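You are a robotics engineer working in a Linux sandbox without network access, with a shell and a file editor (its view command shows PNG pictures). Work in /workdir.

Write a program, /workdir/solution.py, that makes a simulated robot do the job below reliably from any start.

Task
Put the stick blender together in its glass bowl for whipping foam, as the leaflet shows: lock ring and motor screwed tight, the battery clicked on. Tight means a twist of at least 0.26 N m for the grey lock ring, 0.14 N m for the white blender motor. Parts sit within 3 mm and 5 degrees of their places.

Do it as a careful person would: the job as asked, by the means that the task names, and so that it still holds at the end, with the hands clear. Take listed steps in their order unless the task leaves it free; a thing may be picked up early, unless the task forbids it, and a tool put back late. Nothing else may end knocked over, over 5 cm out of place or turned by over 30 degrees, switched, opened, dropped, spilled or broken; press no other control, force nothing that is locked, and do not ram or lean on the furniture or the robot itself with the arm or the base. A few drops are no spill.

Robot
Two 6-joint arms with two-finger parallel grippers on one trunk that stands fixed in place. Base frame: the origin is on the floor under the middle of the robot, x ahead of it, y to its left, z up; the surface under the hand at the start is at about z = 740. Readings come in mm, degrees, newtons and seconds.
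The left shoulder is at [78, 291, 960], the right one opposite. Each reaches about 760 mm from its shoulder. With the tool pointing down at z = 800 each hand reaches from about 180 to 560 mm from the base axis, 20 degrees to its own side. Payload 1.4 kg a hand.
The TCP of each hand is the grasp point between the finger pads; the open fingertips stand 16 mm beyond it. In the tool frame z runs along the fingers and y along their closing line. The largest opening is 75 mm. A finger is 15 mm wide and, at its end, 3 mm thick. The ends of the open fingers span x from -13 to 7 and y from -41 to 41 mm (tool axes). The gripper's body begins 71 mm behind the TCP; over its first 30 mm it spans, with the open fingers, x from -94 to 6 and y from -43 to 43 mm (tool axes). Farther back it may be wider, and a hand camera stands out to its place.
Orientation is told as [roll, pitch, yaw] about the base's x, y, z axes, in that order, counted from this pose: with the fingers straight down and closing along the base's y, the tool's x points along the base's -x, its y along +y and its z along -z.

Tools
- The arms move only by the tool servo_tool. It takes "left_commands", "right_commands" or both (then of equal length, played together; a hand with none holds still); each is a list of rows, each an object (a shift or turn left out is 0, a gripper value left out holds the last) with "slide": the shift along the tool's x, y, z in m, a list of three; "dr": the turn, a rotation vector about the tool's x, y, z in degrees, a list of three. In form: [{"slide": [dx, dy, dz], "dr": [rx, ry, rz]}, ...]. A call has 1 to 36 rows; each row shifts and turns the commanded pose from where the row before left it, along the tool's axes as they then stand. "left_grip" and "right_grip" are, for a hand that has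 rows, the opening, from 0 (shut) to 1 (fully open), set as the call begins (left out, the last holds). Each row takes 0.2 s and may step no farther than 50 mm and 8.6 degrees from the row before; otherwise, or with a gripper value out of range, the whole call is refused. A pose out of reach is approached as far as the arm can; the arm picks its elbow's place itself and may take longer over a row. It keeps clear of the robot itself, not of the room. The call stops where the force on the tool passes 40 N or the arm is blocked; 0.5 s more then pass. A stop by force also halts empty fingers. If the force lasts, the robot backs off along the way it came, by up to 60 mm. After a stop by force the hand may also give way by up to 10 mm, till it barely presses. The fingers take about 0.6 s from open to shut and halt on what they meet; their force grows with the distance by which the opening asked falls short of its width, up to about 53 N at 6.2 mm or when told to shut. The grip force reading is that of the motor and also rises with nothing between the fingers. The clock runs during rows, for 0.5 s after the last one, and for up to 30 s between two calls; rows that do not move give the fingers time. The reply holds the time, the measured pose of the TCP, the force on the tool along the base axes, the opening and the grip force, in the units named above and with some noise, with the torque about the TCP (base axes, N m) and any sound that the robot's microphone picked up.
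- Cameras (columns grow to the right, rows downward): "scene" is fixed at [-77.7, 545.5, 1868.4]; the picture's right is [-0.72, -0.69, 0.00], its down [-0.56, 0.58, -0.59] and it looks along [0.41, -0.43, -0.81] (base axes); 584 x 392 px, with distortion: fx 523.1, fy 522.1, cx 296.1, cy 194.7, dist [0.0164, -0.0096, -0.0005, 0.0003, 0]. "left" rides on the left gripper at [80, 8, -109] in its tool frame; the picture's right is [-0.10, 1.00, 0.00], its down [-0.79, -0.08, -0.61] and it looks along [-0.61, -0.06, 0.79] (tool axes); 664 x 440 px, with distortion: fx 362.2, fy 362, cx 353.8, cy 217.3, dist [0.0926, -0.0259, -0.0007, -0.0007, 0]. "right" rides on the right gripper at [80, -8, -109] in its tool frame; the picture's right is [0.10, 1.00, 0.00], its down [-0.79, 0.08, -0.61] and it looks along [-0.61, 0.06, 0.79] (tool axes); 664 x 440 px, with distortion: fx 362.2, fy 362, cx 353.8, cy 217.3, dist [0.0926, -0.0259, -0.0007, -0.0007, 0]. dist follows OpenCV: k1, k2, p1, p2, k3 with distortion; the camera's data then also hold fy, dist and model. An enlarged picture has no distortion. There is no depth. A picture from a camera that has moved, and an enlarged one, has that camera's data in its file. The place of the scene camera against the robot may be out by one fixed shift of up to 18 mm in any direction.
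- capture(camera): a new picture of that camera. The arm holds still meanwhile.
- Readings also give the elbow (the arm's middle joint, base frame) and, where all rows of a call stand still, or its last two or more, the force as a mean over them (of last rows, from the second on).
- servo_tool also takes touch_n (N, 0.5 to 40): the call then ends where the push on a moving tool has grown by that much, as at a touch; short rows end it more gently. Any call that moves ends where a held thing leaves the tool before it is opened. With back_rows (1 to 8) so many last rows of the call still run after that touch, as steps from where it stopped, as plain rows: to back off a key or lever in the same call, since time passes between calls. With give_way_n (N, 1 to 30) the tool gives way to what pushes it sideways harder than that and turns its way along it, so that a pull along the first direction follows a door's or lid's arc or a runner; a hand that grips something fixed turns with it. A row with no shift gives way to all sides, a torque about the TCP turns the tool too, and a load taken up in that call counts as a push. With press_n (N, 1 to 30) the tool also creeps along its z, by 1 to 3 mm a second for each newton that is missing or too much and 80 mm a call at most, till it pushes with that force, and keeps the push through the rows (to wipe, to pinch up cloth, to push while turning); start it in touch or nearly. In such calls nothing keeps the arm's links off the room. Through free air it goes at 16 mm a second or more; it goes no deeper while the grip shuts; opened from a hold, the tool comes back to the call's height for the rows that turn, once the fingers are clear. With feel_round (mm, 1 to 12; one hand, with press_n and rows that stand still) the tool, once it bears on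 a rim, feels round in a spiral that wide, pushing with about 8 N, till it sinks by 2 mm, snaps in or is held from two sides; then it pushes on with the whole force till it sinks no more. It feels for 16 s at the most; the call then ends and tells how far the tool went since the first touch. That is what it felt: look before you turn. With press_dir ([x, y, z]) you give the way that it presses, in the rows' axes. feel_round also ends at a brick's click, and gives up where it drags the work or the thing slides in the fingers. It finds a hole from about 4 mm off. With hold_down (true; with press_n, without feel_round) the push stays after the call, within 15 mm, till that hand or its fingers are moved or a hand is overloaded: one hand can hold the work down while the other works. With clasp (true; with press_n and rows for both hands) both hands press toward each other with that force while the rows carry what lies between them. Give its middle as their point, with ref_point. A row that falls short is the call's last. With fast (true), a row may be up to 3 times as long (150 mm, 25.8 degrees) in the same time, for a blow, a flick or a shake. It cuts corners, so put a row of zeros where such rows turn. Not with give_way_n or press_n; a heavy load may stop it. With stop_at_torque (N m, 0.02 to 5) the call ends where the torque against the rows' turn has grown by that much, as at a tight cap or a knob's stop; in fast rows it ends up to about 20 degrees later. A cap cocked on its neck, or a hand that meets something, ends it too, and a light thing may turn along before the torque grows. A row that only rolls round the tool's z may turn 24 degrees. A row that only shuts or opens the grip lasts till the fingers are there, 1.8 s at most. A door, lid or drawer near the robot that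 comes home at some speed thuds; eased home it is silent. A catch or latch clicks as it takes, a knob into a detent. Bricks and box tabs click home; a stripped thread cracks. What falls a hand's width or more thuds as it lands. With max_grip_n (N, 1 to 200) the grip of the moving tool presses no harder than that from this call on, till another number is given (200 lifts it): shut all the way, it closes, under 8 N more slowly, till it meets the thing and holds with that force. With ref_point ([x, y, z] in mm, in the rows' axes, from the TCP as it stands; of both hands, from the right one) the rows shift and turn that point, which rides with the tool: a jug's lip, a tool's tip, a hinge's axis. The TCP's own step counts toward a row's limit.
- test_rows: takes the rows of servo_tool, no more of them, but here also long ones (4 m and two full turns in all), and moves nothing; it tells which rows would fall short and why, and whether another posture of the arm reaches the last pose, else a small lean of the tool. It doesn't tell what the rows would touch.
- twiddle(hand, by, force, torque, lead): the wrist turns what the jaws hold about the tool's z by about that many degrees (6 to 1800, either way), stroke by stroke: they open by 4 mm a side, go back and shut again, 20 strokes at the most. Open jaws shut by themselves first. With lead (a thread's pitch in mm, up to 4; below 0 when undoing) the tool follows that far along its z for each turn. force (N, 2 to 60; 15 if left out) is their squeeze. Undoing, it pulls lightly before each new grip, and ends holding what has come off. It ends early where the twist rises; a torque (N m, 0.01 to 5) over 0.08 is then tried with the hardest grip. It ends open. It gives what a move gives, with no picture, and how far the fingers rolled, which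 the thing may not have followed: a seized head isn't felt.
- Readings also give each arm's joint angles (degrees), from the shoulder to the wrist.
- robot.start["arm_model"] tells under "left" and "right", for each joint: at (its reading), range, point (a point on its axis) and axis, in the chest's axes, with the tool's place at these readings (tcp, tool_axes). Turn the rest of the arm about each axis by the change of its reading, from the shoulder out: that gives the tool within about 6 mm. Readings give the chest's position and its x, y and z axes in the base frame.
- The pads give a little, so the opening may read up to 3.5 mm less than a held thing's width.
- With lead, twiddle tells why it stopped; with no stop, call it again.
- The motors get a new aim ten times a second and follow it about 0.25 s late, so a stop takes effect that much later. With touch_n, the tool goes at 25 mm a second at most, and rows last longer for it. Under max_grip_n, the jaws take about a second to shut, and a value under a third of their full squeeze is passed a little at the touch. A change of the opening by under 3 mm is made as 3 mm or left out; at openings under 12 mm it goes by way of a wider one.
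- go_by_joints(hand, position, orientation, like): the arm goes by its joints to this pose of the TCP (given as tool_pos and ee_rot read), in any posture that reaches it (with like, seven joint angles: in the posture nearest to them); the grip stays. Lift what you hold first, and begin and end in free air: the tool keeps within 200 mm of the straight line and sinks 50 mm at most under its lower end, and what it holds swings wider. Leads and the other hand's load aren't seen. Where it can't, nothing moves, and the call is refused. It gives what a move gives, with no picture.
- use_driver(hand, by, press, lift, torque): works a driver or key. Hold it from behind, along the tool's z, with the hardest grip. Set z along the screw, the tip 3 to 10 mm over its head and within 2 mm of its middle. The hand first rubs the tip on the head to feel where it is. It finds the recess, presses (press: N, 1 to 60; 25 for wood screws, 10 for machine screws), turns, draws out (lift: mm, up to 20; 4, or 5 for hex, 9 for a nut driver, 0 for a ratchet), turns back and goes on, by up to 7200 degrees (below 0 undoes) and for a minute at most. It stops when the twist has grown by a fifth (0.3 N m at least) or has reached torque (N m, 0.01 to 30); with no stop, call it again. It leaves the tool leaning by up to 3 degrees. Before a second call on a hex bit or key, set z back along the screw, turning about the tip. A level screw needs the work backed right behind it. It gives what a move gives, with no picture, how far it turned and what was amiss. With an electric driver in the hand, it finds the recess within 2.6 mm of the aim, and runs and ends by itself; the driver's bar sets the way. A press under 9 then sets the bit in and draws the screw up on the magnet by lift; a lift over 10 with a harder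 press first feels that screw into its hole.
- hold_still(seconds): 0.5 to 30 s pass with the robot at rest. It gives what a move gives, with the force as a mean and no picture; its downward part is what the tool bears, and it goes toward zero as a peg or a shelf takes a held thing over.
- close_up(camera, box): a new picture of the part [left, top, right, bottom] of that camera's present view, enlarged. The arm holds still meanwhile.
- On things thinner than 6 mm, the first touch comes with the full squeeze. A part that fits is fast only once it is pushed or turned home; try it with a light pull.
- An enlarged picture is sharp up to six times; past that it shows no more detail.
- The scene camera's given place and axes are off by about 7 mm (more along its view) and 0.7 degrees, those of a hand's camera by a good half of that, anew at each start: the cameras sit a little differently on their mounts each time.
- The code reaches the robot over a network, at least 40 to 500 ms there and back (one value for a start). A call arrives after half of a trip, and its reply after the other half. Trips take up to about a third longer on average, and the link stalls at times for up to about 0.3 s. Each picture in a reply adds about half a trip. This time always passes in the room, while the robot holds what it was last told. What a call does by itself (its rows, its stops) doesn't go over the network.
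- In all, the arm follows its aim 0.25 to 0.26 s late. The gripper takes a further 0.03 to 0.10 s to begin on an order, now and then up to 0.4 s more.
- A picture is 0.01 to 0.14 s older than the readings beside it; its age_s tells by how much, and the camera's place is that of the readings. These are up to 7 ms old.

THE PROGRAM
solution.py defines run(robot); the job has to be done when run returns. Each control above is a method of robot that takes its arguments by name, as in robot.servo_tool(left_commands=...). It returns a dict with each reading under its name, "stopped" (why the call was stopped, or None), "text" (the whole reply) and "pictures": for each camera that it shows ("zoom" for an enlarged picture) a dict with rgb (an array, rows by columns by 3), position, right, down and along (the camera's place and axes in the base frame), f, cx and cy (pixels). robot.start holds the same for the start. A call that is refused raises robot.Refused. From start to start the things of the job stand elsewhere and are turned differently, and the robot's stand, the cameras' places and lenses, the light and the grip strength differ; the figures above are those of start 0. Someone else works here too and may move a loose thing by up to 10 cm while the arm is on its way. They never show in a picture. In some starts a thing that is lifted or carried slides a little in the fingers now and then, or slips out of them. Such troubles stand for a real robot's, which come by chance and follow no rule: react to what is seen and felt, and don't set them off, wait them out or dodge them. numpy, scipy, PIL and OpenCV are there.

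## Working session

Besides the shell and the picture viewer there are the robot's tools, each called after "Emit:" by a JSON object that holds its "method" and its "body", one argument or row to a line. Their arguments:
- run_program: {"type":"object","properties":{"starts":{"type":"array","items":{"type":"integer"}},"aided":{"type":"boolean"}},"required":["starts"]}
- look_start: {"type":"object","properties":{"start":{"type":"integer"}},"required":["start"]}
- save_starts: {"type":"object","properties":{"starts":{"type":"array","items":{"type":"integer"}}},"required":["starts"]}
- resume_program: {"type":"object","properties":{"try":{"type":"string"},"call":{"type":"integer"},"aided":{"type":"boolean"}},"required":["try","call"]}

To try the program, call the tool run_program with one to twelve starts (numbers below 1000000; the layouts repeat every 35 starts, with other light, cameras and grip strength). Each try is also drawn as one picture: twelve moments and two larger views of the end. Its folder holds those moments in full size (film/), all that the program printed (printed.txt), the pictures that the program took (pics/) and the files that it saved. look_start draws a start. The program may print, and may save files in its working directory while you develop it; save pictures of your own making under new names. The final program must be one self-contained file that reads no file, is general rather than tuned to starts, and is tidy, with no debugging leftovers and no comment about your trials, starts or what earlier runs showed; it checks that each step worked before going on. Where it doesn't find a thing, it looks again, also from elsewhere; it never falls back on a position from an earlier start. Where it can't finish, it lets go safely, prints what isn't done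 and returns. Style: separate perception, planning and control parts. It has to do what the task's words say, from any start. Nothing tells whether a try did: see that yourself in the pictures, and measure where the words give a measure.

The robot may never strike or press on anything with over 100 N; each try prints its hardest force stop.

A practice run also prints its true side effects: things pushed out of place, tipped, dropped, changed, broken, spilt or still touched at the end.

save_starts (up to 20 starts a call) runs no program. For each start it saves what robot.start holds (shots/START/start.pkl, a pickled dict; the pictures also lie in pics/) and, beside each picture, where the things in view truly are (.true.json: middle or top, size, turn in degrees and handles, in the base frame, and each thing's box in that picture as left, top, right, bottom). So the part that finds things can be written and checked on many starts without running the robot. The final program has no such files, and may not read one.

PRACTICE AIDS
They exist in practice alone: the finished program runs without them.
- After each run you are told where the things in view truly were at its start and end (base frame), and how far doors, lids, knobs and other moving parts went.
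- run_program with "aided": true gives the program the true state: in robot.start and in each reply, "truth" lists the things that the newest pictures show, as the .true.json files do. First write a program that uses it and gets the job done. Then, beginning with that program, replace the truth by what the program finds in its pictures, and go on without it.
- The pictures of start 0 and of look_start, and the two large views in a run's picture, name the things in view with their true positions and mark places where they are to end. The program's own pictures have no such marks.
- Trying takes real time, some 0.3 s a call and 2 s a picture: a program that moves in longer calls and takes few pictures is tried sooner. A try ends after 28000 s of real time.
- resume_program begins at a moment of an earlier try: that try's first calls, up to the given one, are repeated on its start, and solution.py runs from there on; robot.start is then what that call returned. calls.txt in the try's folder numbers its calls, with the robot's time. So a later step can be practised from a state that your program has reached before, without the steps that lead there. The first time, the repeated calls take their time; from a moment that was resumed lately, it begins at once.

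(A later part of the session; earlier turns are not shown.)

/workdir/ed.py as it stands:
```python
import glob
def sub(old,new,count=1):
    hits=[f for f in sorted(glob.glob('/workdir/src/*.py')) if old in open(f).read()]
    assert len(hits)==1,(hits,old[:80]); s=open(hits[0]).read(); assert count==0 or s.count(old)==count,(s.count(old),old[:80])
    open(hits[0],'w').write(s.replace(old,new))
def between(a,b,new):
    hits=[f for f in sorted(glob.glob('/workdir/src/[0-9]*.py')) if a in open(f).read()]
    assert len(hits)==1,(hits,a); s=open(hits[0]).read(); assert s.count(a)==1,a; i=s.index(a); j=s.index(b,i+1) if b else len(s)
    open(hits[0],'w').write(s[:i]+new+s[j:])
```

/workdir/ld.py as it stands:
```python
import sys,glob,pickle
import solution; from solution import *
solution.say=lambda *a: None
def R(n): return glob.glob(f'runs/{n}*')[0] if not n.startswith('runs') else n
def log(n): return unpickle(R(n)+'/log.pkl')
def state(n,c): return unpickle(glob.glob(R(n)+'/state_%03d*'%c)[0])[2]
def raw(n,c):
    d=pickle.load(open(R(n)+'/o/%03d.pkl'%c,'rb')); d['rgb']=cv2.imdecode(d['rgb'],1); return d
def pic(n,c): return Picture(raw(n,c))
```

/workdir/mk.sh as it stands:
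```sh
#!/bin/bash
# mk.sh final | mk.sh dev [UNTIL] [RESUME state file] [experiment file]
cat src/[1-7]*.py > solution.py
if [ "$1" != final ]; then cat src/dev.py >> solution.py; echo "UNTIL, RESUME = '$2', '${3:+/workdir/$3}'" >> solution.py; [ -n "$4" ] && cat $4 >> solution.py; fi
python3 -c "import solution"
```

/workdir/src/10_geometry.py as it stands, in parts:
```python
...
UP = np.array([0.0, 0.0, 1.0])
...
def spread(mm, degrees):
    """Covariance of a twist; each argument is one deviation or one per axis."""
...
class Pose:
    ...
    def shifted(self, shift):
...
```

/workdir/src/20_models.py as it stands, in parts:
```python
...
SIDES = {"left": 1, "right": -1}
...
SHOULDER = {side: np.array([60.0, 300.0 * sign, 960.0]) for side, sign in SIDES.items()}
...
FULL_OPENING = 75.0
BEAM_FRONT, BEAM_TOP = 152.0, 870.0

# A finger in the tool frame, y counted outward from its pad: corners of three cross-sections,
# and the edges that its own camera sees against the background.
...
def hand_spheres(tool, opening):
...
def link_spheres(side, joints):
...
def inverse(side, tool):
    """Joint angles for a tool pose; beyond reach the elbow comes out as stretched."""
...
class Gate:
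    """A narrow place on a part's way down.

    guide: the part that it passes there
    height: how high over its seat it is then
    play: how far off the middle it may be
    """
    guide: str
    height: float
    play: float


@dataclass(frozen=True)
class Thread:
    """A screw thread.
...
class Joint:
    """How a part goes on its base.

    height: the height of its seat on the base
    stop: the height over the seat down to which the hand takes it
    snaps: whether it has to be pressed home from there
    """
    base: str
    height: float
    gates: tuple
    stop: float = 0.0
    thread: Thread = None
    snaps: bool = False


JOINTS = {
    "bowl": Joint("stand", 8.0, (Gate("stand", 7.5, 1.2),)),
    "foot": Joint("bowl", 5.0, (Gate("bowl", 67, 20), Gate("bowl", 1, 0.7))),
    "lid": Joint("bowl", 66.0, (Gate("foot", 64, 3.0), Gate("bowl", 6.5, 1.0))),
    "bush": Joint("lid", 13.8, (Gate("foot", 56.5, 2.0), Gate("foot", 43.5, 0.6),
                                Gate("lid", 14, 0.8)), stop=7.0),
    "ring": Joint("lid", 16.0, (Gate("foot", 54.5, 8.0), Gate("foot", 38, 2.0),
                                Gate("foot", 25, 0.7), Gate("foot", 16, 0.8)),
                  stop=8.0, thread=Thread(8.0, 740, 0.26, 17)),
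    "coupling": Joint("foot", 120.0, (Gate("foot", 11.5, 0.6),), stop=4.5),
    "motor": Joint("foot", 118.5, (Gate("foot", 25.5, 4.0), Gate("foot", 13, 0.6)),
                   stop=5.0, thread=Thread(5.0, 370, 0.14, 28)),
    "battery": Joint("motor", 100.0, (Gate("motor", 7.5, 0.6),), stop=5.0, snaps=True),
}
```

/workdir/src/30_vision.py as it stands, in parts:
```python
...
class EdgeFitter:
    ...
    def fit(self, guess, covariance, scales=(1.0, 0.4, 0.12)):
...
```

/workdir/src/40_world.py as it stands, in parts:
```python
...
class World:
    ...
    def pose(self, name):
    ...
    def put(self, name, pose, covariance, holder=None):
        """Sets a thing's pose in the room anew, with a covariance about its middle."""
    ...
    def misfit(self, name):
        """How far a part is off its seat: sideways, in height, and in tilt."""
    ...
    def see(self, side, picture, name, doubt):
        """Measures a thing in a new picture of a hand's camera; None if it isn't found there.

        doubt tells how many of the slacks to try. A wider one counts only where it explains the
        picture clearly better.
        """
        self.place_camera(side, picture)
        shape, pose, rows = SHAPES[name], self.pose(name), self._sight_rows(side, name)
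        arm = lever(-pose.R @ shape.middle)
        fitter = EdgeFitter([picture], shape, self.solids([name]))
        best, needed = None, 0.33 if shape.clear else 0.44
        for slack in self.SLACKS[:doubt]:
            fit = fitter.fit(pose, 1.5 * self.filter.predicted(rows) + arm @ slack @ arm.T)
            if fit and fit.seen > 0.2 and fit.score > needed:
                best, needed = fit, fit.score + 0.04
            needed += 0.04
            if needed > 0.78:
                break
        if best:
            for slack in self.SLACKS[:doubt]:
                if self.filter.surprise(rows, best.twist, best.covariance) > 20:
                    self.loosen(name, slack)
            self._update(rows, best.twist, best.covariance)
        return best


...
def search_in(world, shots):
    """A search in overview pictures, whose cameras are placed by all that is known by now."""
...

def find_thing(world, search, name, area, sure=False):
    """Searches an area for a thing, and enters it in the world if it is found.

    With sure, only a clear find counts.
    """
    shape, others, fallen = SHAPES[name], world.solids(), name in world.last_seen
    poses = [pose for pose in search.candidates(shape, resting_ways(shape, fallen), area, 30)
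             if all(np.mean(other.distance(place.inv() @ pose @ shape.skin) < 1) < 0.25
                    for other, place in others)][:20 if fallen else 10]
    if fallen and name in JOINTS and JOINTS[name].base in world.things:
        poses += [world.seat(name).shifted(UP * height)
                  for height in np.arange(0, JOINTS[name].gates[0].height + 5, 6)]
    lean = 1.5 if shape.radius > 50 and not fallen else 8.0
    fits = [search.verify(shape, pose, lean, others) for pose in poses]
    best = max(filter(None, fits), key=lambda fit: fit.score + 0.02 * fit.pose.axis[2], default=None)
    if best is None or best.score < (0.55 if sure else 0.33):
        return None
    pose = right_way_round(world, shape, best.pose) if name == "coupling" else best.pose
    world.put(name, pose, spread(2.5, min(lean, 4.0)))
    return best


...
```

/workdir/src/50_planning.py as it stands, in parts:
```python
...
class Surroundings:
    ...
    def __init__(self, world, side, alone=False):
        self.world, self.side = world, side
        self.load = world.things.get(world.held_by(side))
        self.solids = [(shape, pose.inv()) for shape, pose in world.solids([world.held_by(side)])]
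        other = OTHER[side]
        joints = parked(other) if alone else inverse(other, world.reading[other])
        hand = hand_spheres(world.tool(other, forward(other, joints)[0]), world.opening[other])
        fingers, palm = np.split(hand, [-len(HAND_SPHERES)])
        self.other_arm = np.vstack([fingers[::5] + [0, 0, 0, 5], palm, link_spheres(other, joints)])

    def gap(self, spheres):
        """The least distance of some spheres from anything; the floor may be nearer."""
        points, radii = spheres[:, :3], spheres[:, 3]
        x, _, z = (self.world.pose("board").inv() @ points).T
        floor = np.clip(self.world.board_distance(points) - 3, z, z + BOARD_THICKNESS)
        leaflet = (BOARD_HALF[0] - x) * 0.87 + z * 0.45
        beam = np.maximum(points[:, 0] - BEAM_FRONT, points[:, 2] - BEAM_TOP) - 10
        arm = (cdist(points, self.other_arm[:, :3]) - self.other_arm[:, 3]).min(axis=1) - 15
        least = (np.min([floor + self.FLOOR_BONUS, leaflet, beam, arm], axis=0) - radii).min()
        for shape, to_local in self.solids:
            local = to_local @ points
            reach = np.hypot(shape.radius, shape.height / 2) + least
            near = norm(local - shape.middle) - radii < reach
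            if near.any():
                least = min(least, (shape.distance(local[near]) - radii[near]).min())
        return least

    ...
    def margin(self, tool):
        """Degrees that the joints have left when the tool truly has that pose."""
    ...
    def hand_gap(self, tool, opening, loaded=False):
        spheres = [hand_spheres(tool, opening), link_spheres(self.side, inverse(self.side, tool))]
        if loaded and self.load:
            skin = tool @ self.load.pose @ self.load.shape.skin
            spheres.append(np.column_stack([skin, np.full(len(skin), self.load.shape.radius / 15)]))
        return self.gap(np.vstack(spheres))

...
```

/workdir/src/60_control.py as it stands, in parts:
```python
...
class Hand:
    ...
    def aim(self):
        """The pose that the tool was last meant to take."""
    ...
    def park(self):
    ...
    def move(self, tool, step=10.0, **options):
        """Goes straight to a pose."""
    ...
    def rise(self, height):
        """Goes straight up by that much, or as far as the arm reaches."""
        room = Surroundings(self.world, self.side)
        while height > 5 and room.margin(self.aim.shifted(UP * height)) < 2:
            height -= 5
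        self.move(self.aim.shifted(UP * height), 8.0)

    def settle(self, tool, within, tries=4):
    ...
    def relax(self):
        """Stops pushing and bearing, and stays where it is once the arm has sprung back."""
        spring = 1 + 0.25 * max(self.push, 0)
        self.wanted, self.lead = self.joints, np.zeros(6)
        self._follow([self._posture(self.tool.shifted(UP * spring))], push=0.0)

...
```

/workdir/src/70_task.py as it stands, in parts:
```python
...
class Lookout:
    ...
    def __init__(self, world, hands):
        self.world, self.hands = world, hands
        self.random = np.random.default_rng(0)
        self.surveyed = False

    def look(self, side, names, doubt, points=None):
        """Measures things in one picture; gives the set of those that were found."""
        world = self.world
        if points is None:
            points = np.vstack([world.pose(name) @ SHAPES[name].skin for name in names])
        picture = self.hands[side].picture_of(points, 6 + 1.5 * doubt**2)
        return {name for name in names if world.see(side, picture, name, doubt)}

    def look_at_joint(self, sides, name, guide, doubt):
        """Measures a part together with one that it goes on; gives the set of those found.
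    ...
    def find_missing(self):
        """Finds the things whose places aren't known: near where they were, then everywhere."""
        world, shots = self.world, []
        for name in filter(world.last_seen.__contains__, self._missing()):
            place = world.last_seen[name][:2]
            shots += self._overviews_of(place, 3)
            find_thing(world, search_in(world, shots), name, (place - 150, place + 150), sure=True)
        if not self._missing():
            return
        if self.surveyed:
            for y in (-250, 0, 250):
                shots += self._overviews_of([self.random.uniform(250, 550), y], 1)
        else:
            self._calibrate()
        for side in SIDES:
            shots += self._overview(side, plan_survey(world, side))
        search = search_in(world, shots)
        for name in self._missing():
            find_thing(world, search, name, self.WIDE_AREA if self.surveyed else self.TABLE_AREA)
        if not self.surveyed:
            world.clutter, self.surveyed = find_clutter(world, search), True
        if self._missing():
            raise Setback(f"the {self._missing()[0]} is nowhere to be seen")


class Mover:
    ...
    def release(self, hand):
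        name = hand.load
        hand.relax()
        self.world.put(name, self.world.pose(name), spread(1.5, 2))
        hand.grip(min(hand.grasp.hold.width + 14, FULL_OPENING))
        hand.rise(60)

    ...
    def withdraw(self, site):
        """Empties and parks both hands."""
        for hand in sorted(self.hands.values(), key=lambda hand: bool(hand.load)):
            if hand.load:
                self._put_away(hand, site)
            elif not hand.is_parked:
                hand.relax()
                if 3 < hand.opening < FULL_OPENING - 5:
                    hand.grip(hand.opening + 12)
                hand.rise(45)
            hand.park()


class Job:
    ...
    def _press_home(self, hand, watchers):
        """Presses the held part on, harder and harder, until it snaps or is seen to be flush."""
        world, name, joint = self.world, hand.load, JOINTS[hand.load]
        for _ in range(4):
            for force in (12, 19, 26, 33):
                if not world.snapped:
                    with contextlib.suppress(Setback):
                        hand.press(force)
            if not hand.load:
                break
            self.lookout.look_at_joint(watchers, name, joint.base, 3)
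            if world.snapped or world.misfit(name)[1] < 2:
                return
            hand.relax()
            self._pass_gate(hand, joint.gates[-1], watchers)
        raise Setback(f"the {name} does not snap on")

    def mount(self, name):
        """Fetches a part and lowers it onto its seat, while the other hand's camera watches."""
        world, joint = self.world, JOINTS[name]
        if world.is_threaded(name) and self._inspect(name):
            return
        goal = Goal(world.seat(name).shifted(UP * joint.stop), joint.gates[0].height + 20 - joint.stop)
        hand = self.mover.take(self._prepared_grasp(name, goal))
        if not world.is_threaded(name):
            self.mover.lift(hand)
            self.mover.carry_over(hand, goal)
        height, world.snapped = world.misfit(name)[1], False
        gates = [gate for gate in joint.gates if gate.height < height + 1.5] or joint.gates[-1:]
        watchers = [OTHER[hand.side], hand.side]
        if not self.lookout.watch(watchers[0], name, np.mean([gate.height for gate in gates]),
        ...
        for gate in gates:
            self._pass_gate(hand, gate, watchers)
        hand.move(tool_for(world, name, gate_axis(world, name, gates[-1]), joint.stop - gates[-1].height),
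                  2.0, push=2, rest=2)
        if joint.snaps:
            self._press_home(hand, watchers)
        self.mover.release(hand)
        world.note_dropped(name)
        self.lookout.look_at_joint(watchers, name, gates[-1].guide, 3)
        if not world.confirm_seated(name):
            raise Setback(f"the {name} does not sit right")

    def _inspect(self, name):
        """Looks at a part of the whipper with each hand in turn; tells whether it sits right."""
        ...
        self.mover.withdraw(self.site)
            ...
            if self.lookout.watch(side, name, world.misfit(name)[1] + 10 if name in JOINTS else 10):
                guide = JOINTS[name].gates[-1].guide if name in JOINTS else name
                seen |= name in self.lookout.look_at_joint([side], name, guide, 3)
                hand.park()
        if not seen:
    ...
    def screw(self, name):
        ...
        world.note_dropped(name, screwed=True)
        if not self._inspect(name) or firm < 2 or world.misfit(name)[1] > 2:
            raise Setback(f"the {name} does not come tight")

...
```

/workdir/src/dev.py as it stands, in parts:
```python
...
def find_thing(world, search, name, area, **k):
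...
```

```bash
cd /workdir; python3 - <<'EOF'
from ed import *
sub("""BEAM_FRONT, BEAM_TOP = 152.0, 870.0
""","""BEAM_FRONT, BEAM_TOP = 152.0, 870.0
BASE_SPHERES = np.array([[*(SHOULDER[side] - UP * depth), 57] for side in SIDES for depth in (0, 35, 70)])
""")
sub("""        self.other_arm = np.vstack([fingers[::5] + [0, 0, 0, 5], palm, link_spheres(other, joints)])
""","""        self.robot = np.vstack([fingers[::5] + [0, 0, 0, 5], palm, link_spheres(other, joints),
                                BASE_SPHERES])
""")
sub("""points[:, 2] - BEAM_TOP) - 10
        arm = (cdist(points, self.other_arm[:, :3]) - self.other_arm[:, 3]).min(axis=1) - 15
        least = (np.min([floor + self.FLOOR_BONUS, leaflet, beam, arm], axis=0) - radii).min()
""","""points[:, 2] - BEAM_TOP) - 15
        robot = (cdist(points, self.robot[:, :3]) - self.robot[:, 3]).min(axis=1) - 15
        least = (np.min([floor + self.FLOOR_BONUS, leaflet, beam, robot], axis=0) - radii).min()
""")
sub("""        spheres = [hand_spheres(tool, opening), link_spheres(self.side, inverse(self.side, tool))]
""","""        spheres = [hand_spheres(tool, opening), link_spheres(self.side, inverse(self.side, tool))[6:]]
""")
sub("""        while height > 5 and room.margin(self.aim.shifted(UP * height)) < 2:
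            height -= 5
        self.move(self.aim.shifted(UP * height), 8.0)
""","""        for top in (self.aim.shifted(UP * rise) for rise in np.arange(height, 0, -5)):
            if room.margin(top) > 2 and room.hand_gap(top, self.opening) > -3:
                self.move(top, 8.0)
                return
""")
sub("spring = 1 + 0.25 * max(self.push, 0)","spring = 0.5 + 0.12 * max(self.push, 0)")
sub("""        hand.relax()
        self.world.put(name, self.world.pose(name), spread(1.5, 2))
""","""        if hand.push > 12:
            hand.relax()
        self.world.put(name, self.world.pose(name), spread(1.5, 2))
""")
sub("""                hand.rise(45)
            hand.park()
""","""                with contextlib.suppress(Setback):
                    hand.rise(45)
            hand.park()
""")
sub("if fit and fit.seen > 0.2 and fit.score > needed:","if fit and fit.seen > min(0.2, 6 / shape.radius) and fit.score > needed:")
sub("""    height: the height of its seat on the base
""","""    height: the height of its seat on the base
    witness: the part beside which it is best seen there
""")
sub("""    height: float
    gates: tuple
""","""    height: float
    witness: str
    gates: tuple
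""")
between("JOINTS = {",None,'''JOINTS = {
    "bowl": Joint("stand", 8.0, "stand", (Gate("stand", 7.5, 1.2),)),
    "foot": Joint("bowl", 5.0, "bowl", (Gate("bowl", 67, 20), Gate("bowl", 1, 0.7))),
    "lid": Joint("bowl", 66.0, "foot", (Gate("foot", 64, 3.0), Gate("bowl", 6.5, 1.0))),
    "bush": Joint("lid", 13.8, "lid", (Gate("foot", 56.5, 2.0), Gate("foot", 43.5, 0.6),
                                       Gate("lid", 14, 0.8)), stop=7.0),
    "ring": Joint("lid", 16.0, "foot", (Gate("foot", 54.5, 8.0), Gate("foot", 38, 2.0),
                                        Gate("foot", 25, 0.7), Gate("foot", 16, 0.8)),
                  stop=8.0, thread=Thread(8.0, 740, 0.26, 17)),
    "coupling": Joint("foot", 120.0, "foot", (Gate("foot", 11.5, 0.6),), stop=4.5),
    "motor": Joint("foot", 118.5, "ring", (Gate("foot", 25.5, 4.0), Gate("foot", 13, 0.6)),
                   stop=5.0, thread=Thread(5.0, 370, 0.14, 28)),
    "battery": Joint("motor", 100.0, "motor", (Gate("motor", 7.5, 0.6),), stop=5.0, snaps=True),
}


''')
sub("""                guide = JOINTS[name].gates[-1].guide if name in JOINTS else name
                seen |= name in self.lookout.look_at_joint([side], name, guide, 3)
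""","""                witness = JOINTS[name].witness if name in JOINTS else name
                seen |= name in self.lookout.look_at_joint([side], name, witness, 3)
""")
sub("""        self.lookout.look_at_joint(watchers, name, gates[-1].guide, 3)
""","""        self.lookout.look_at_joint(watchers, name, joint.witness, 3)
""")
sub("""        if not self._inspect(name) or firm < 2 or world.misfit(name)[1] > 2:
""","""        self._inspect(name)
        if firm < 2 or world.misfit(name)[1] > thread.proud / 2:
""")
sub("best.score < (0.55 if sure else 0.33)","best.score < least")
sub("""def find_thing(world, search, name, area, sure=False):
    \"\"\"Searches an area for a thing, and enters it in the world if it is found.

    With sure, only a clear find counts.
    \"\"\"
""","""def find_thing(world, search, name, area, least=0.33):
    \"\"\"Searches an area for a thing, and enters it in the world if it scores at least that.\"\"\"
""")
sub("""            find_thing(world, search_in(world, shots), name, (place - 150, place + 150), sure=True)
""","""            least = 0.42 + 0.1 * self.false_finds[name]
            find_thing(world, search_in(world, shots), name, (place - 150, place + 150), least=least)
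            self.false_finds[name] += 1
""")
sub("""        self.surveyed = False
""","""        self.surveyed, self.false_finds = False, Counter()
""")
sub("""        return {name for name in names if world.see(side, picture, name, doubt)}
""","""        found = {name for name in names if world.see(side, picture, name, doubt)}
        for name in found:
            del self.false_finds[name]
        return found
""")
EOF
cat > ev.sh <<'EOF'
#!/bin/bash
# ev.sh RUN [pattern] : key events
grep "${2:->>\|SETBACK\|!!!\|SEATED.*False}" runs/$1/trace.txt | sed 's/  */ /g; s/\[ /[/g; s/\. / /g; s/\.\]/]/g; s/ \]/]/g; s/servo_tool //; s/; the commanded pose is now the measured one//' | cut -c1-${3:-200}
EOF
chmod +x ev.sh; ./mk.sh dev; (python3 t_plan.py 0 1 2 3 4 5 6 7 8 9 10 11 12 13 14 15 16 > /tmp/p1.txt 2>&1 &  python3 t_plan.py 17 18 19 20 21 22 23 24 25 26 27 28 29 30 31 32 33 34 > /tmp/p2.txt 2>&1; wait); cat /tmp/p1.txt /tmp/p2.txt | cut -c1-230
```

```text
0 [290. -35.] |*fo r0 34@330,-320 |st r36 20 |bo l0 32 |fo r12 33 |li r36 21 |bu l12 26 |ri l12 28 |co r-45 19 |mo r-65 26 |ba r24 32 10s
1 [265.   0.] |*mo r-75 24@340,-372L |st r0 23 |bo l0 32 |fo r12 33 |li r24 22 |bu l0 26 |ri l0 29 |co r70 20 |mo r50 30 |ba r24 32 20s
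2 [280. -30.] |*fo r90 22@337,-404L |st r36 20 |bo l0 32 |fo r60 29 |li r24 22 |bu l12 26 |ri l12 28 |co r0 27 |mo r-75 26 |ba r24 32 12s
3 [290. -40.] |*fo r0 34@290,-340 |st l0 23 |bo l0 32 |fo r12 33 |li r0 23 |bu l12 26 |ri l12 28 |co r60 21 |mo r12 33 |ba r24 32 12s
4 [290. -40.] |*mo r90 23@336,-393L |st l0 23 |bo l0 31 |fo r12 33 |li r0 23 |bu l12 26 |ri l12 28 |co r0 27 |mo r50 30 |ba r24 32 16s
5 [295. -40.] |*mo r90 23@336,-393L |st l-12 22 |bo l0 32 |*fo r90 22@495,-445L |fo r80 26 |li r24 22 |bu l12 26 |ri l12 28 |co r0 27 |mo r50 30 |ba r24 30 31s
6 [295. -40.] |st r-12 22 |bo l0 31 |fo l12 33 |li r24 22 |bu l12 26 |ri l12 28 |co r60 21 |mo r-45 29 |ba r24 32 9s
7 [280. -30.] |st r0 22 |bo l0 32 |fo r12 33 |li r24 22 |bu r0 27 |ri l12 28 |co r0 27 |mo r80 25 |ba r24 32 10s
8 [295. -40.] |*mo r-65 25@310,-340 |st r36 20 |bo l0 32 |fo r12 33 |li r24 22 |bu l12 26 |ri l12 28 |co r0 27 |mo r12 33 |ba r24 32 13s
9 [295. -40.] |*mo r80 23@311,-413L |st l24 21 |bo l0 32 |fo l60 28 |li r0 24 |bu l12 26 |ri l12 28 |co r0 27 |mo r50 30 |ba r24 32 17s
10 [285. -40.] |st r-12 22 |bo l12 30 |fo l12 33 |li r0 24 |bu l12 26 |ri l12 28 |co r0 27 |mo l-45 29 |ba r24 32 11s
12 [295. -40.] |*mo r-45 30@330,-340 |st r48 19 |bo l0 31 |fo r12 33 |li r36 21 |bu l12 26 |ri l12 28 |co r0 27 |mo r12 33 |ba r24 32 15s
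13 [295. -40.] |*fo l-75 22@330,340 |st r36 20 |bo l0 32 |fo l12 33 |li r24 22 |bu l12 26 |ri l12 28 |co r60 21 |mo l50 30 |ba r24 32 10s
14 [295. -40.] |*fo l-55 28@270,320 |*mo r60 28@330,-320 |st l0 23 |bo l0 32 |fo l12 33 |li r24 22 |bu l12 26 |ri l12 28 |co r0 27 |mo r12 33 |ba r24 32 17s
16 [265. -40.] |*mo r-55 29@330,-340 |st r-12 22 |bo l0 30 |fo r0 34 |li r0 24 |bu l12 26 |ri l12 28 |co r0 27 |mo r12 33 |ba r24 31 15s
17 [275. -25.] |st r-12 22 |bo l0 32 |fo r12 33 |li r24 22 |bu r0 26 |ri l12 28 |co r0 27 |mo r50 30 |ba r24 32 10s
18 [290. -50.] |*mo r70 27@330,-360 |st r24 21 |bo l0 31 |fo r12 33 |li r0 24 |bu l12 26 |ri l12 28 |co r0 27 |mo r12 33 |ba r24 32 14s
19 [295. -40.] |*mo l-45 30@330,380 |st r24 21 |bo l0 31 |fo l12 33 |li r0 24 |bu l12 26 |ri l12 28 |co r0 27 |mo l24 32 |ba r24 32 14s
22 [265.  10.] |st r0 23 |bo l0 32 |fo l12 33 |li r24 22 |bu l0 27 |ri l0 29 |co r-45 20 |mo r-45 29 |ba r24 32 9s
23 [295. -40.] |*fo r80 4@310,-340 |st r24 21 |bo l0 32 |fo r12 33 |li r24 22 |bu l12 26 |ri l12 28 |co r0 27 |mo r12 33 |ba r24 32 10s
24 [270. -45.] |st r0 23 |bo l12 30 |fo r12 33 |li r24 22 |bu l12 26 |ri l12 28 |co r-45 19 |mo r-75 25 |ba r24 32 9s
25 [285. -65.] |*mo l60 29@310,-360 |st r0 23 |bo l0 32 |fo r80 25 |li r0 24 |bu r0 26 |ri l12 28 |co r0 27 |mo r12 33 |ba r24 32 14s
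26 [295. -40.] |st r48 19 |bo l0 32 |fo l80 26 |li r24 22 |bu l12 26 |ri l12 28 |co r0 27 |mo l50 30 |ba r24 32 8s
27 [270. -80.] |*fo l80 26@310,-340 |st r0 23 |bo l0 32 |fo r0 34 |li r0 24 |bu l12 26 |ri l12 28 |co r0 27 |mo r-75 13 |ba r24 32 11s
28 [280. -50.] |*fo r0 34@330,-340 |st l0 23 |bo l0 32 |fo r0 34 |li r0 24 |bu l12 26 |ri l12 28 |co r0 27 |mo l60 29 |ba r24 32 12s
29 [295. -40.] |*fo r0 34@270,-400 |st r0 23 |bo l0 32 |fo r12 33 |li r0 24 |bu r0 27 |ri l12 28 |co r-55 18 |mo r70 28 |ba r24 32 11s
30 [285. -35.] |st r36 20 |bo l0 31 |fo l12 33 |li r24 22 |bu l12 26 |ri l12 28 |*co r-75 14@311,-351L |co r60 20 |mo r80 26 |ba r24 32 21s
31 [265.   0.] |st r36 20 |bo l0 32 |fo l12 33 |li r24 22 |bu l0 26 |ri l0 29 |co r0 27 |mo r60 29 |ba r24 32 10s
33 [275. -25.] |st r0 23 |bo l0 32 |fo r12 33 |li r0 24 |bu r0 27 |ri l12 28 |co r0 27 |mo r70 28 |ba r24 32 11s
34 [295. -40.] |st l24 21 |bo l0 32 |fo l12 33 |li r36 21 |bu l12 26 |ri l12 28 |co r0 27 |mo l60 28 |ba r24 32 9s
```

```bash
cd /workdir; (while true; do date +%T >> /tmp/load.txt; top -bn1 | sed -n '3,4p;8,10p' >> /tmp/load.txt; sleep 120; done) > /dev/null 2>&1 &
```

```text
(no output)
```

Emit:
{"method": "run_program", "body": {
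  "starts": [0,1,2,5,13,22],
  "aided": true
}}

```text
start 0: the program ran to its end; ended at 1582 s after 653 calls; force stops 0; side effects: none; picture: runs/028_start0/film.png
truly, at the start (base frame, mm): bowl stand middle [609.0, 24.0, 756.0], turned -51.0 degrees; small glass bowl middle [630.0, 211.0, 784.0], turned -89.0 degrees; white blender foot middle [370.0, -59.0, 806.0], turned -40.0 degrees; clear splash lid middle [635.0, -179.0, 762.0], turned -89.0 degrees; teal shaft bush middle [489.0, 189.0, 757.0], turned -89.0 degrees; black drive coupling middle [424.0, -188.0, 748.0], turned 88.0 degrees; grey lock ring middle [478.0, 296.0, 758.0], turned -32.0 degrees; white blender motor middle [466.0, -79.0, 772.0], turned 107.0 degrees; teal battery pack middle [493.0, -161.0, 769.0], turned -89.0 degrees; green parts board middle [588.0, 15.0, 744.0], turned -89.0 degrees
truly, at the end (base frame, mm): bowl stand middle [292.0, -41.0, 748.0], turned 10.0 degrees; small glass bowl middle [292.0, -41.0, 785.0], turned 168.0 degrees; white blender foot middle [291.0, -43.0, 819.0], turned -150.0 degrees; clear splash lid middle [291.0, -42.0, 828.0], turned 141.0 degrees; grey lock ring middle [291.0, -42.0, 840.0], turned 60.0 degrees; white blender motor middle [291.0, -43.0, 925.0], turned 12.0 degrees; teal battery pack middle [291.0, -42.0, 993.0], turned -10.0 degrees; teal t-shirt middle [560.0, 593.0, 772.0], its own corners (two of the hem, then the upper outer ends) [[565.0, 514.0, 741.0], [557.0, 586.0, 741.0], [659.0, 643.0, 741.0], [484.0, 538.0, 741.0]], the middle of its top edge [583.0, 677.0, 745.0], 20% lying open
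psta 75; mbow 107; mfoo 134; mlid 168; mbus 208; [208 no hand can get at ring] mrin 319; srin 411 0.51@14; [411 no hand can get at coupling] [416 no hand can get at coupling] mcou 517; mmot 557; smot 611 0.33@24; mbat 646;

start 1: the program ran to its end; ended at 1245 s after 601 calls; force stops 0; side effects: none; picture: runs/028_start1/film.png
truly, at the start (base frame, mm): bowl stand middle [585.0, -80.0, 756.0], turned -90.0 degrees; small glass bowl middle [631.0, 93.0, 784.0], turned 8.0 degrees; white blender foot middle [333.0, -143.0, 806.0], turned 84.0 degrees; clear splash lid middle [625.0, -275.0, 762.0], turned -90.0 degrees; teal shaft bush middle [465.0, 89.0, 757.0], turned -153.0 degrees; black drive coupling middle [495.0, -399.0, 748.0], turned 3.0 degrees; grey lock ring middle [431.0, 192.0, 757.0], turned -7.0 degrees; white blender motor middle [377.0, -87.0, 764.0], turned -176.0 degrees; teal battery pack middle [498.0, -281.0, 769.0], turned 94.0 degrees; green parts board middle [580.0, -80.0, 744.0], turned -90.0 degrees
truly, at the end (base frame, mm): bowl stand middle [263.0, -3.0, 748.0], turned 20.0 degrees; small glass bowl middle [262.0, -3.0, 785.0], turned -116.0 degrees; white blender foot middle [262.0, -5.0, 819.0], turned -106.0 degrees; clear splash lid middle [262.0, -4.0, 828.0], turned -155.0 degrees; grey lock ring middle [262.0, -4.0, 840.0], turned 42.0 degrees; white blender motor middle [262.0, -5.0, 925.0], turned -53.0 degrees; teal battery pack middle [262.0, -5.0, 992.0], turned -156.0 degrees; teal t-shirt middle [561.0, 493.0, 772.0], its own corners (two of the hem, then the upper outer ends) [[565.0, 414.0, 741.0], [557.0, 486.0, 741.0], [659.0, 543.0, 741.0], [484.0, 438.0, 741.0]], the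 middle of its top edge [583.0, 577.0, 745.0], 20% lying open
psta 78; [140 bowl does not sit right] mbow 154; mfoo 181; mlid 219; mbus 262; [276 right hand has no clear way] mrin 328; srin 422 0.46@15; mcou 452; [484 motor does not sit right] mmot 501; smot 559 0.30@24; mbat 594;

start 2: the program ran to its end; ended at 925 s after 306 calls; force stops 0; side effects: whip motor on the floor; picture: runs/028_start2/film.png
truly, at the start (base frame, mm): bowl stand middle [631.0, -27.0, 756.0], turned 81.0 degrees; small glass bowl middle [620.0, 151.0, 784.0], turned 98.0 degrees; white blender foot middle [327.0, -42.0, 763.0], turned -114.0 degrees; clear splash lid middle [620.0, -218.0, 762.0], turned -87.0 degrees; teal shaft bush middle [460.0, 145.0, 757.0], turned -87.0 degrees; black drive coupling middle [472.0, -250.0, 760.0], turned 17.0 degrees; grey lock ring middle [383.0, 238.0, 754.0], turned 167.0 degrees; white blender motor middle [442.0, -112.0, 772.0], turned 39.0 degrees; teal battery pack middle [418.0, -199.0, 767.0], turned 75.0 degrees; green parts board middle [566.0, -25.0, 744.0], turned -87.0 degrees
truly, at the end (base frame, mm): bowl stand middle [624.0, -23.0, 756.0], turned 82.0 degrees; small glass bowl middle [312.0, 377.0, 777.0], turned 163.0 degrees; white blender foot middle [265.0, -323.0, 806.0], turned 87.0 degrees; clear splash lid middle [391.0, -423.0, 754.0], turned -147.0 degrees; teal shaft bush middle [460.0, 145.0, 757.0], turned -87.0 degrees; black drive coupling middle [472.0, -250.0, 760.0], turned 17.0 degrees; grey lock ring middle [383.0, 238.0, 754.0], turned 167.0 degrees; teal battery pack middle [418.0, -199.0, 767.0], turned 75.0 degrees; teal t-shirt middle [560.0, 543.0, 772.0], its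 own corners (two of the hem, then the upper outer ends) [[565.0, 464.0, 741.0], [557.0, 536.0, 741.0], [659.0, 593.0, 741.0], [484.0, 488.0, 741.0]], the middle of its top edge [583.0, 627.0, 745.0], 20% lying open
[53 right hand was stopped] [73 stand slipped out of hand] [74 right hand was stopped] [140 no hand can get at stand] [201 no hand can get at stand] [244 motor is not where it was] [306 no hand can get at stand] GAVE UP no hand can get at the stand
Not done: place the stand, mount the bowl, mount the foot, mount the lid, mount the bush, mount the ring, screw the ring, mount the coupling, mount the motor, screw the motor, mount the battery

start 5: the program ran to its end; ended at 1196 s after 549 calls; force stops 0; side effects: none; picture: runs/028_start5/film.png
truly, at the start (base frame, mm): bowl stand middle [583.0, 36.0, 756.0], turned 110.0 degrees; small glass bowl middle [580.0, 229.0, 784.0], turned -89.0 degrees; white blender foot middle [304.0, 122.0, 763.0], turned 78.0 degrees; clear splash lid middle [584.0, -161.0, 762.0], turned -89.0 degrees; teal shaft bush middle [394.0, 216.0, 757.0], turned 92.0 degrees; black drive coupling middle [453.0, -248.0, 760.0], turned -126.0 degrees; grey lock ring middle [404.0, 369.0, 750.0], turned 136.0 degrees; white blender motor middle [351.0, -107.0, 768.0], turned -112.0 degrees; teal battery pack middle [385.0, -169.0, 767.0], turned 84.0 degrees; teal t-shirt middle [510.0, 593.0, 772.0], its own corners (two of the hem, then the upper outer ends) [[515.0, 514.0, 741.0], [507.0, 586.0, 741.0], [609.0, 643.0, 741.0], [434.0, 538.0, 741.0]], the middle of its top edge [533.0, 677.0, 745.0], 20% lying open; green parts board middle [537.0, 34.0, 744.0], turned -89.0 degrees
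truly, at the end (base frame, mm): bowl stand middle [292.0, -37.0, 748.0], turned 70.0 degrees; small glass bowl middle [293.0, -36.0, 785.0], turned -157.0 degrees; white blender foot middle [294.0, -36.0, 819.0], turned -32.0 degrees; clear splash lid middle [293.0, -36.0, 828.0], turned -101.0 degrees; black drive coupling middle [294.0, -36.0, 885.0], turned -86.0 degrees; grey lock ring middle [293.0, -36.0, 840.0], turned -31.0 degrees; white blender motor middle [294.0, -36.0, 925.0], turned -51.0 degrees; teal battery pack middle [294.0, -36.0, 992.0], turned 93.0 degrees; teal t-shirt middle [510.0, 593.0, 772.0], its own corners (two of the hem, then the upper outer ends) [[515.0, 514.0, 741.0], [507.0, 586.0, 741.0], [609.0, 643.0, 741.0], [434.0, 538.0, 741.0]], the middle of its top edge [533.0, 677.0, 745.0], 20% lying open
psta 79; mbow 104; mfoo 152; mlid 186; mbus 223; mrin 262; srin 347 0.41@13; [358 left hand has no clear way] [369 coupling is not where it was] mcou 414; mmot 449; smot 504 0.23@25; mbat 541;

start 13: the program ran to its end; ended at 1320 s after 543 calls; force stops 0; side effects: none; picture: runs/028_start13/film.png
truly, at the start (base frame, mm): bowl stand middle [651.0, -50.0, 756.0], turned -75.0 degrees; small glass bowl middle [617.0, 161.0, 784.0], turned -90.0 degrees; white blender foot middle [342.0, -39.0, 763.0], turned 99.0 degrees; clear splash lid middle [617.0, -229.0, 762.0], turned -90.0 degrees; teal shaft bush middle [433.0, 134.0, 757.0], turned 98.0 degrees; black drive coupling middle [469.0, -355.0, 748.0], turned 1.0 degrees; grey lock ring middle [488.0, 251.0, 758.0], turned 171.0 degrees; white blender motor middle [433.0, -147.0, 772.0], turned -23.0 degrees; teal battery pack middle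 [435.0, -233.0, 769.0], turned -83.0 degrees; green parts board middle [572.0, -34.0, 744.0], turned -90.0 degrees
truly, at the end (base frame, mm): bowl stand middle [291.0, -37.0, 748.0], turned -55.0 degrees; small glass bowl middle [291.0, -38.0, 785.0], turned -176.0 degrees; white blender foot middle [291.0, -40.0, 819.0], turned 63.0 degrees; clear splash lid middle [291.0, -39.0, 828.0], turned -120.0 degrees; teal shaft bush middle [291.0, -39.0, 837.0], turned -151.0 degrees; grey lock ring middle [291.0, -39.0, 840.0], turned -95.0 degrees; white blender motor middle [291.0, -40.0, 925.0], turned -156.0 degrees; teal battery pack middle [291.0, -39.0, 993.0], turned -99.0 degrees; teal t-shirt middle [561.0, 543.0, 772.0], its own corners (two of the hem, then the upper outer ends) [[565.0, 464.0, 741.0], [557.0, 536.0, 741.0], [659.0, 592.0, 741.0], [484.0, 488.0, 741.0]], the middle of its top edge [584.0, 627.0, 745.0], 20% lying open
psta 78; mbow 104; mfoo 133; mlid 165; mbus 215; mrin 254; srin 346 0.37@13; [348 there is no room to grasp coupling] mcou 377; mmot 410; smot 470 0.30@25; [481 battery slipped out of hand] mbat 535;

start 22: the program ran to its end; ended at 1981 s after 671 calls; force stops 0; side effects: none; picture: runs/028_start22/film.png
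truly, at the start (base frame, mm): bowl stand middle [600.0, -93.0, 756.0], turned -73.0 degrees; small glass bowl middle [616.0, 94.0, 784.0], turned 89.0 degrees; white blender foot middle [465.0, 5.0, 814.0], turned 2.0 degrees; clear splash lid middle [635.0, -282.0, 762.0], turned -87.0 degrees; teal shaft bush middle [461.0, 98.0, 757.0], turned 61.0 degrees; black drive coupling middle [414.0, -219.0, 748.0], turned 87.0 degrees; grey lock ring middle [478.0, 227.0, 756.0], turned 38.0 degrees; white blender motor middle [344.0, -141.0, 764.0], turned 151.0 degrees; teal battery pack middle [421.0, -318.0, 768.0], turned 123.0 degrees; green parts board middle [578.0, -82.0, 744.0], turned -91.0 degrees
truly, at the end (base frame, mm): bowl stand middle [278.0, 4.0, 748.0], turned 71.0 degrees; small glass bowl middle [326.0, 349.0, 777.0], turned 157.0 degrees; white blender foot middle [355.0, 74.0, 763.0], turned -134.0 degrees; clear splash lid middle [635.0, -282.0, 762.0], turned -87.0 degrees; teal shaft bush middle [461.0, 98.0, 757.0], turned 61.0 degrees; black drive coupling middle [414.0, -219.0, 748.0], turned 87.0 degrees; grey lock ring middle [478.0, 227.0, 756.0], turned 38.0 degrees; white blender motor middle [375.0, -156.0, 764.0], turned -23.0 degrees; teal battery pack middle [421.0, -318.0, 768.0], turned 123.0 degrees; teal t-shirt middle [561.0, 493.0, 772.0], its own corners (two of the hem, then the upper outer ends) [[565.0, 414.0, 741.0], [557.0, 486.0, 741.0], [659.0, 542.0, 741.0], [484.0, 438.0, 741.0]], the middle of its top edge [584.0, 577.0, 745.0], 20% lying open
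[36 battery is nowhere to be seen] [78 battery is nowhere to be seen] [122 battery is nowhere to be seen] [164 battery is nowhere to be seen] [208 battery is nowhere to be seen] [250 battery is nowhere to be seen] psta 315; [437 bowl does not go on] [458 bowl is not where it was] [573 bowl does not sit right] [668 stand is not where it was] GAVE UP the stand is not where it was
Not done: place the stand, mount the bowl, mount the foot, mount the lid, mount the bush, mount the ring, screw the ring, mount the coupling, mount the motor, screw the motor, mount the battery
```

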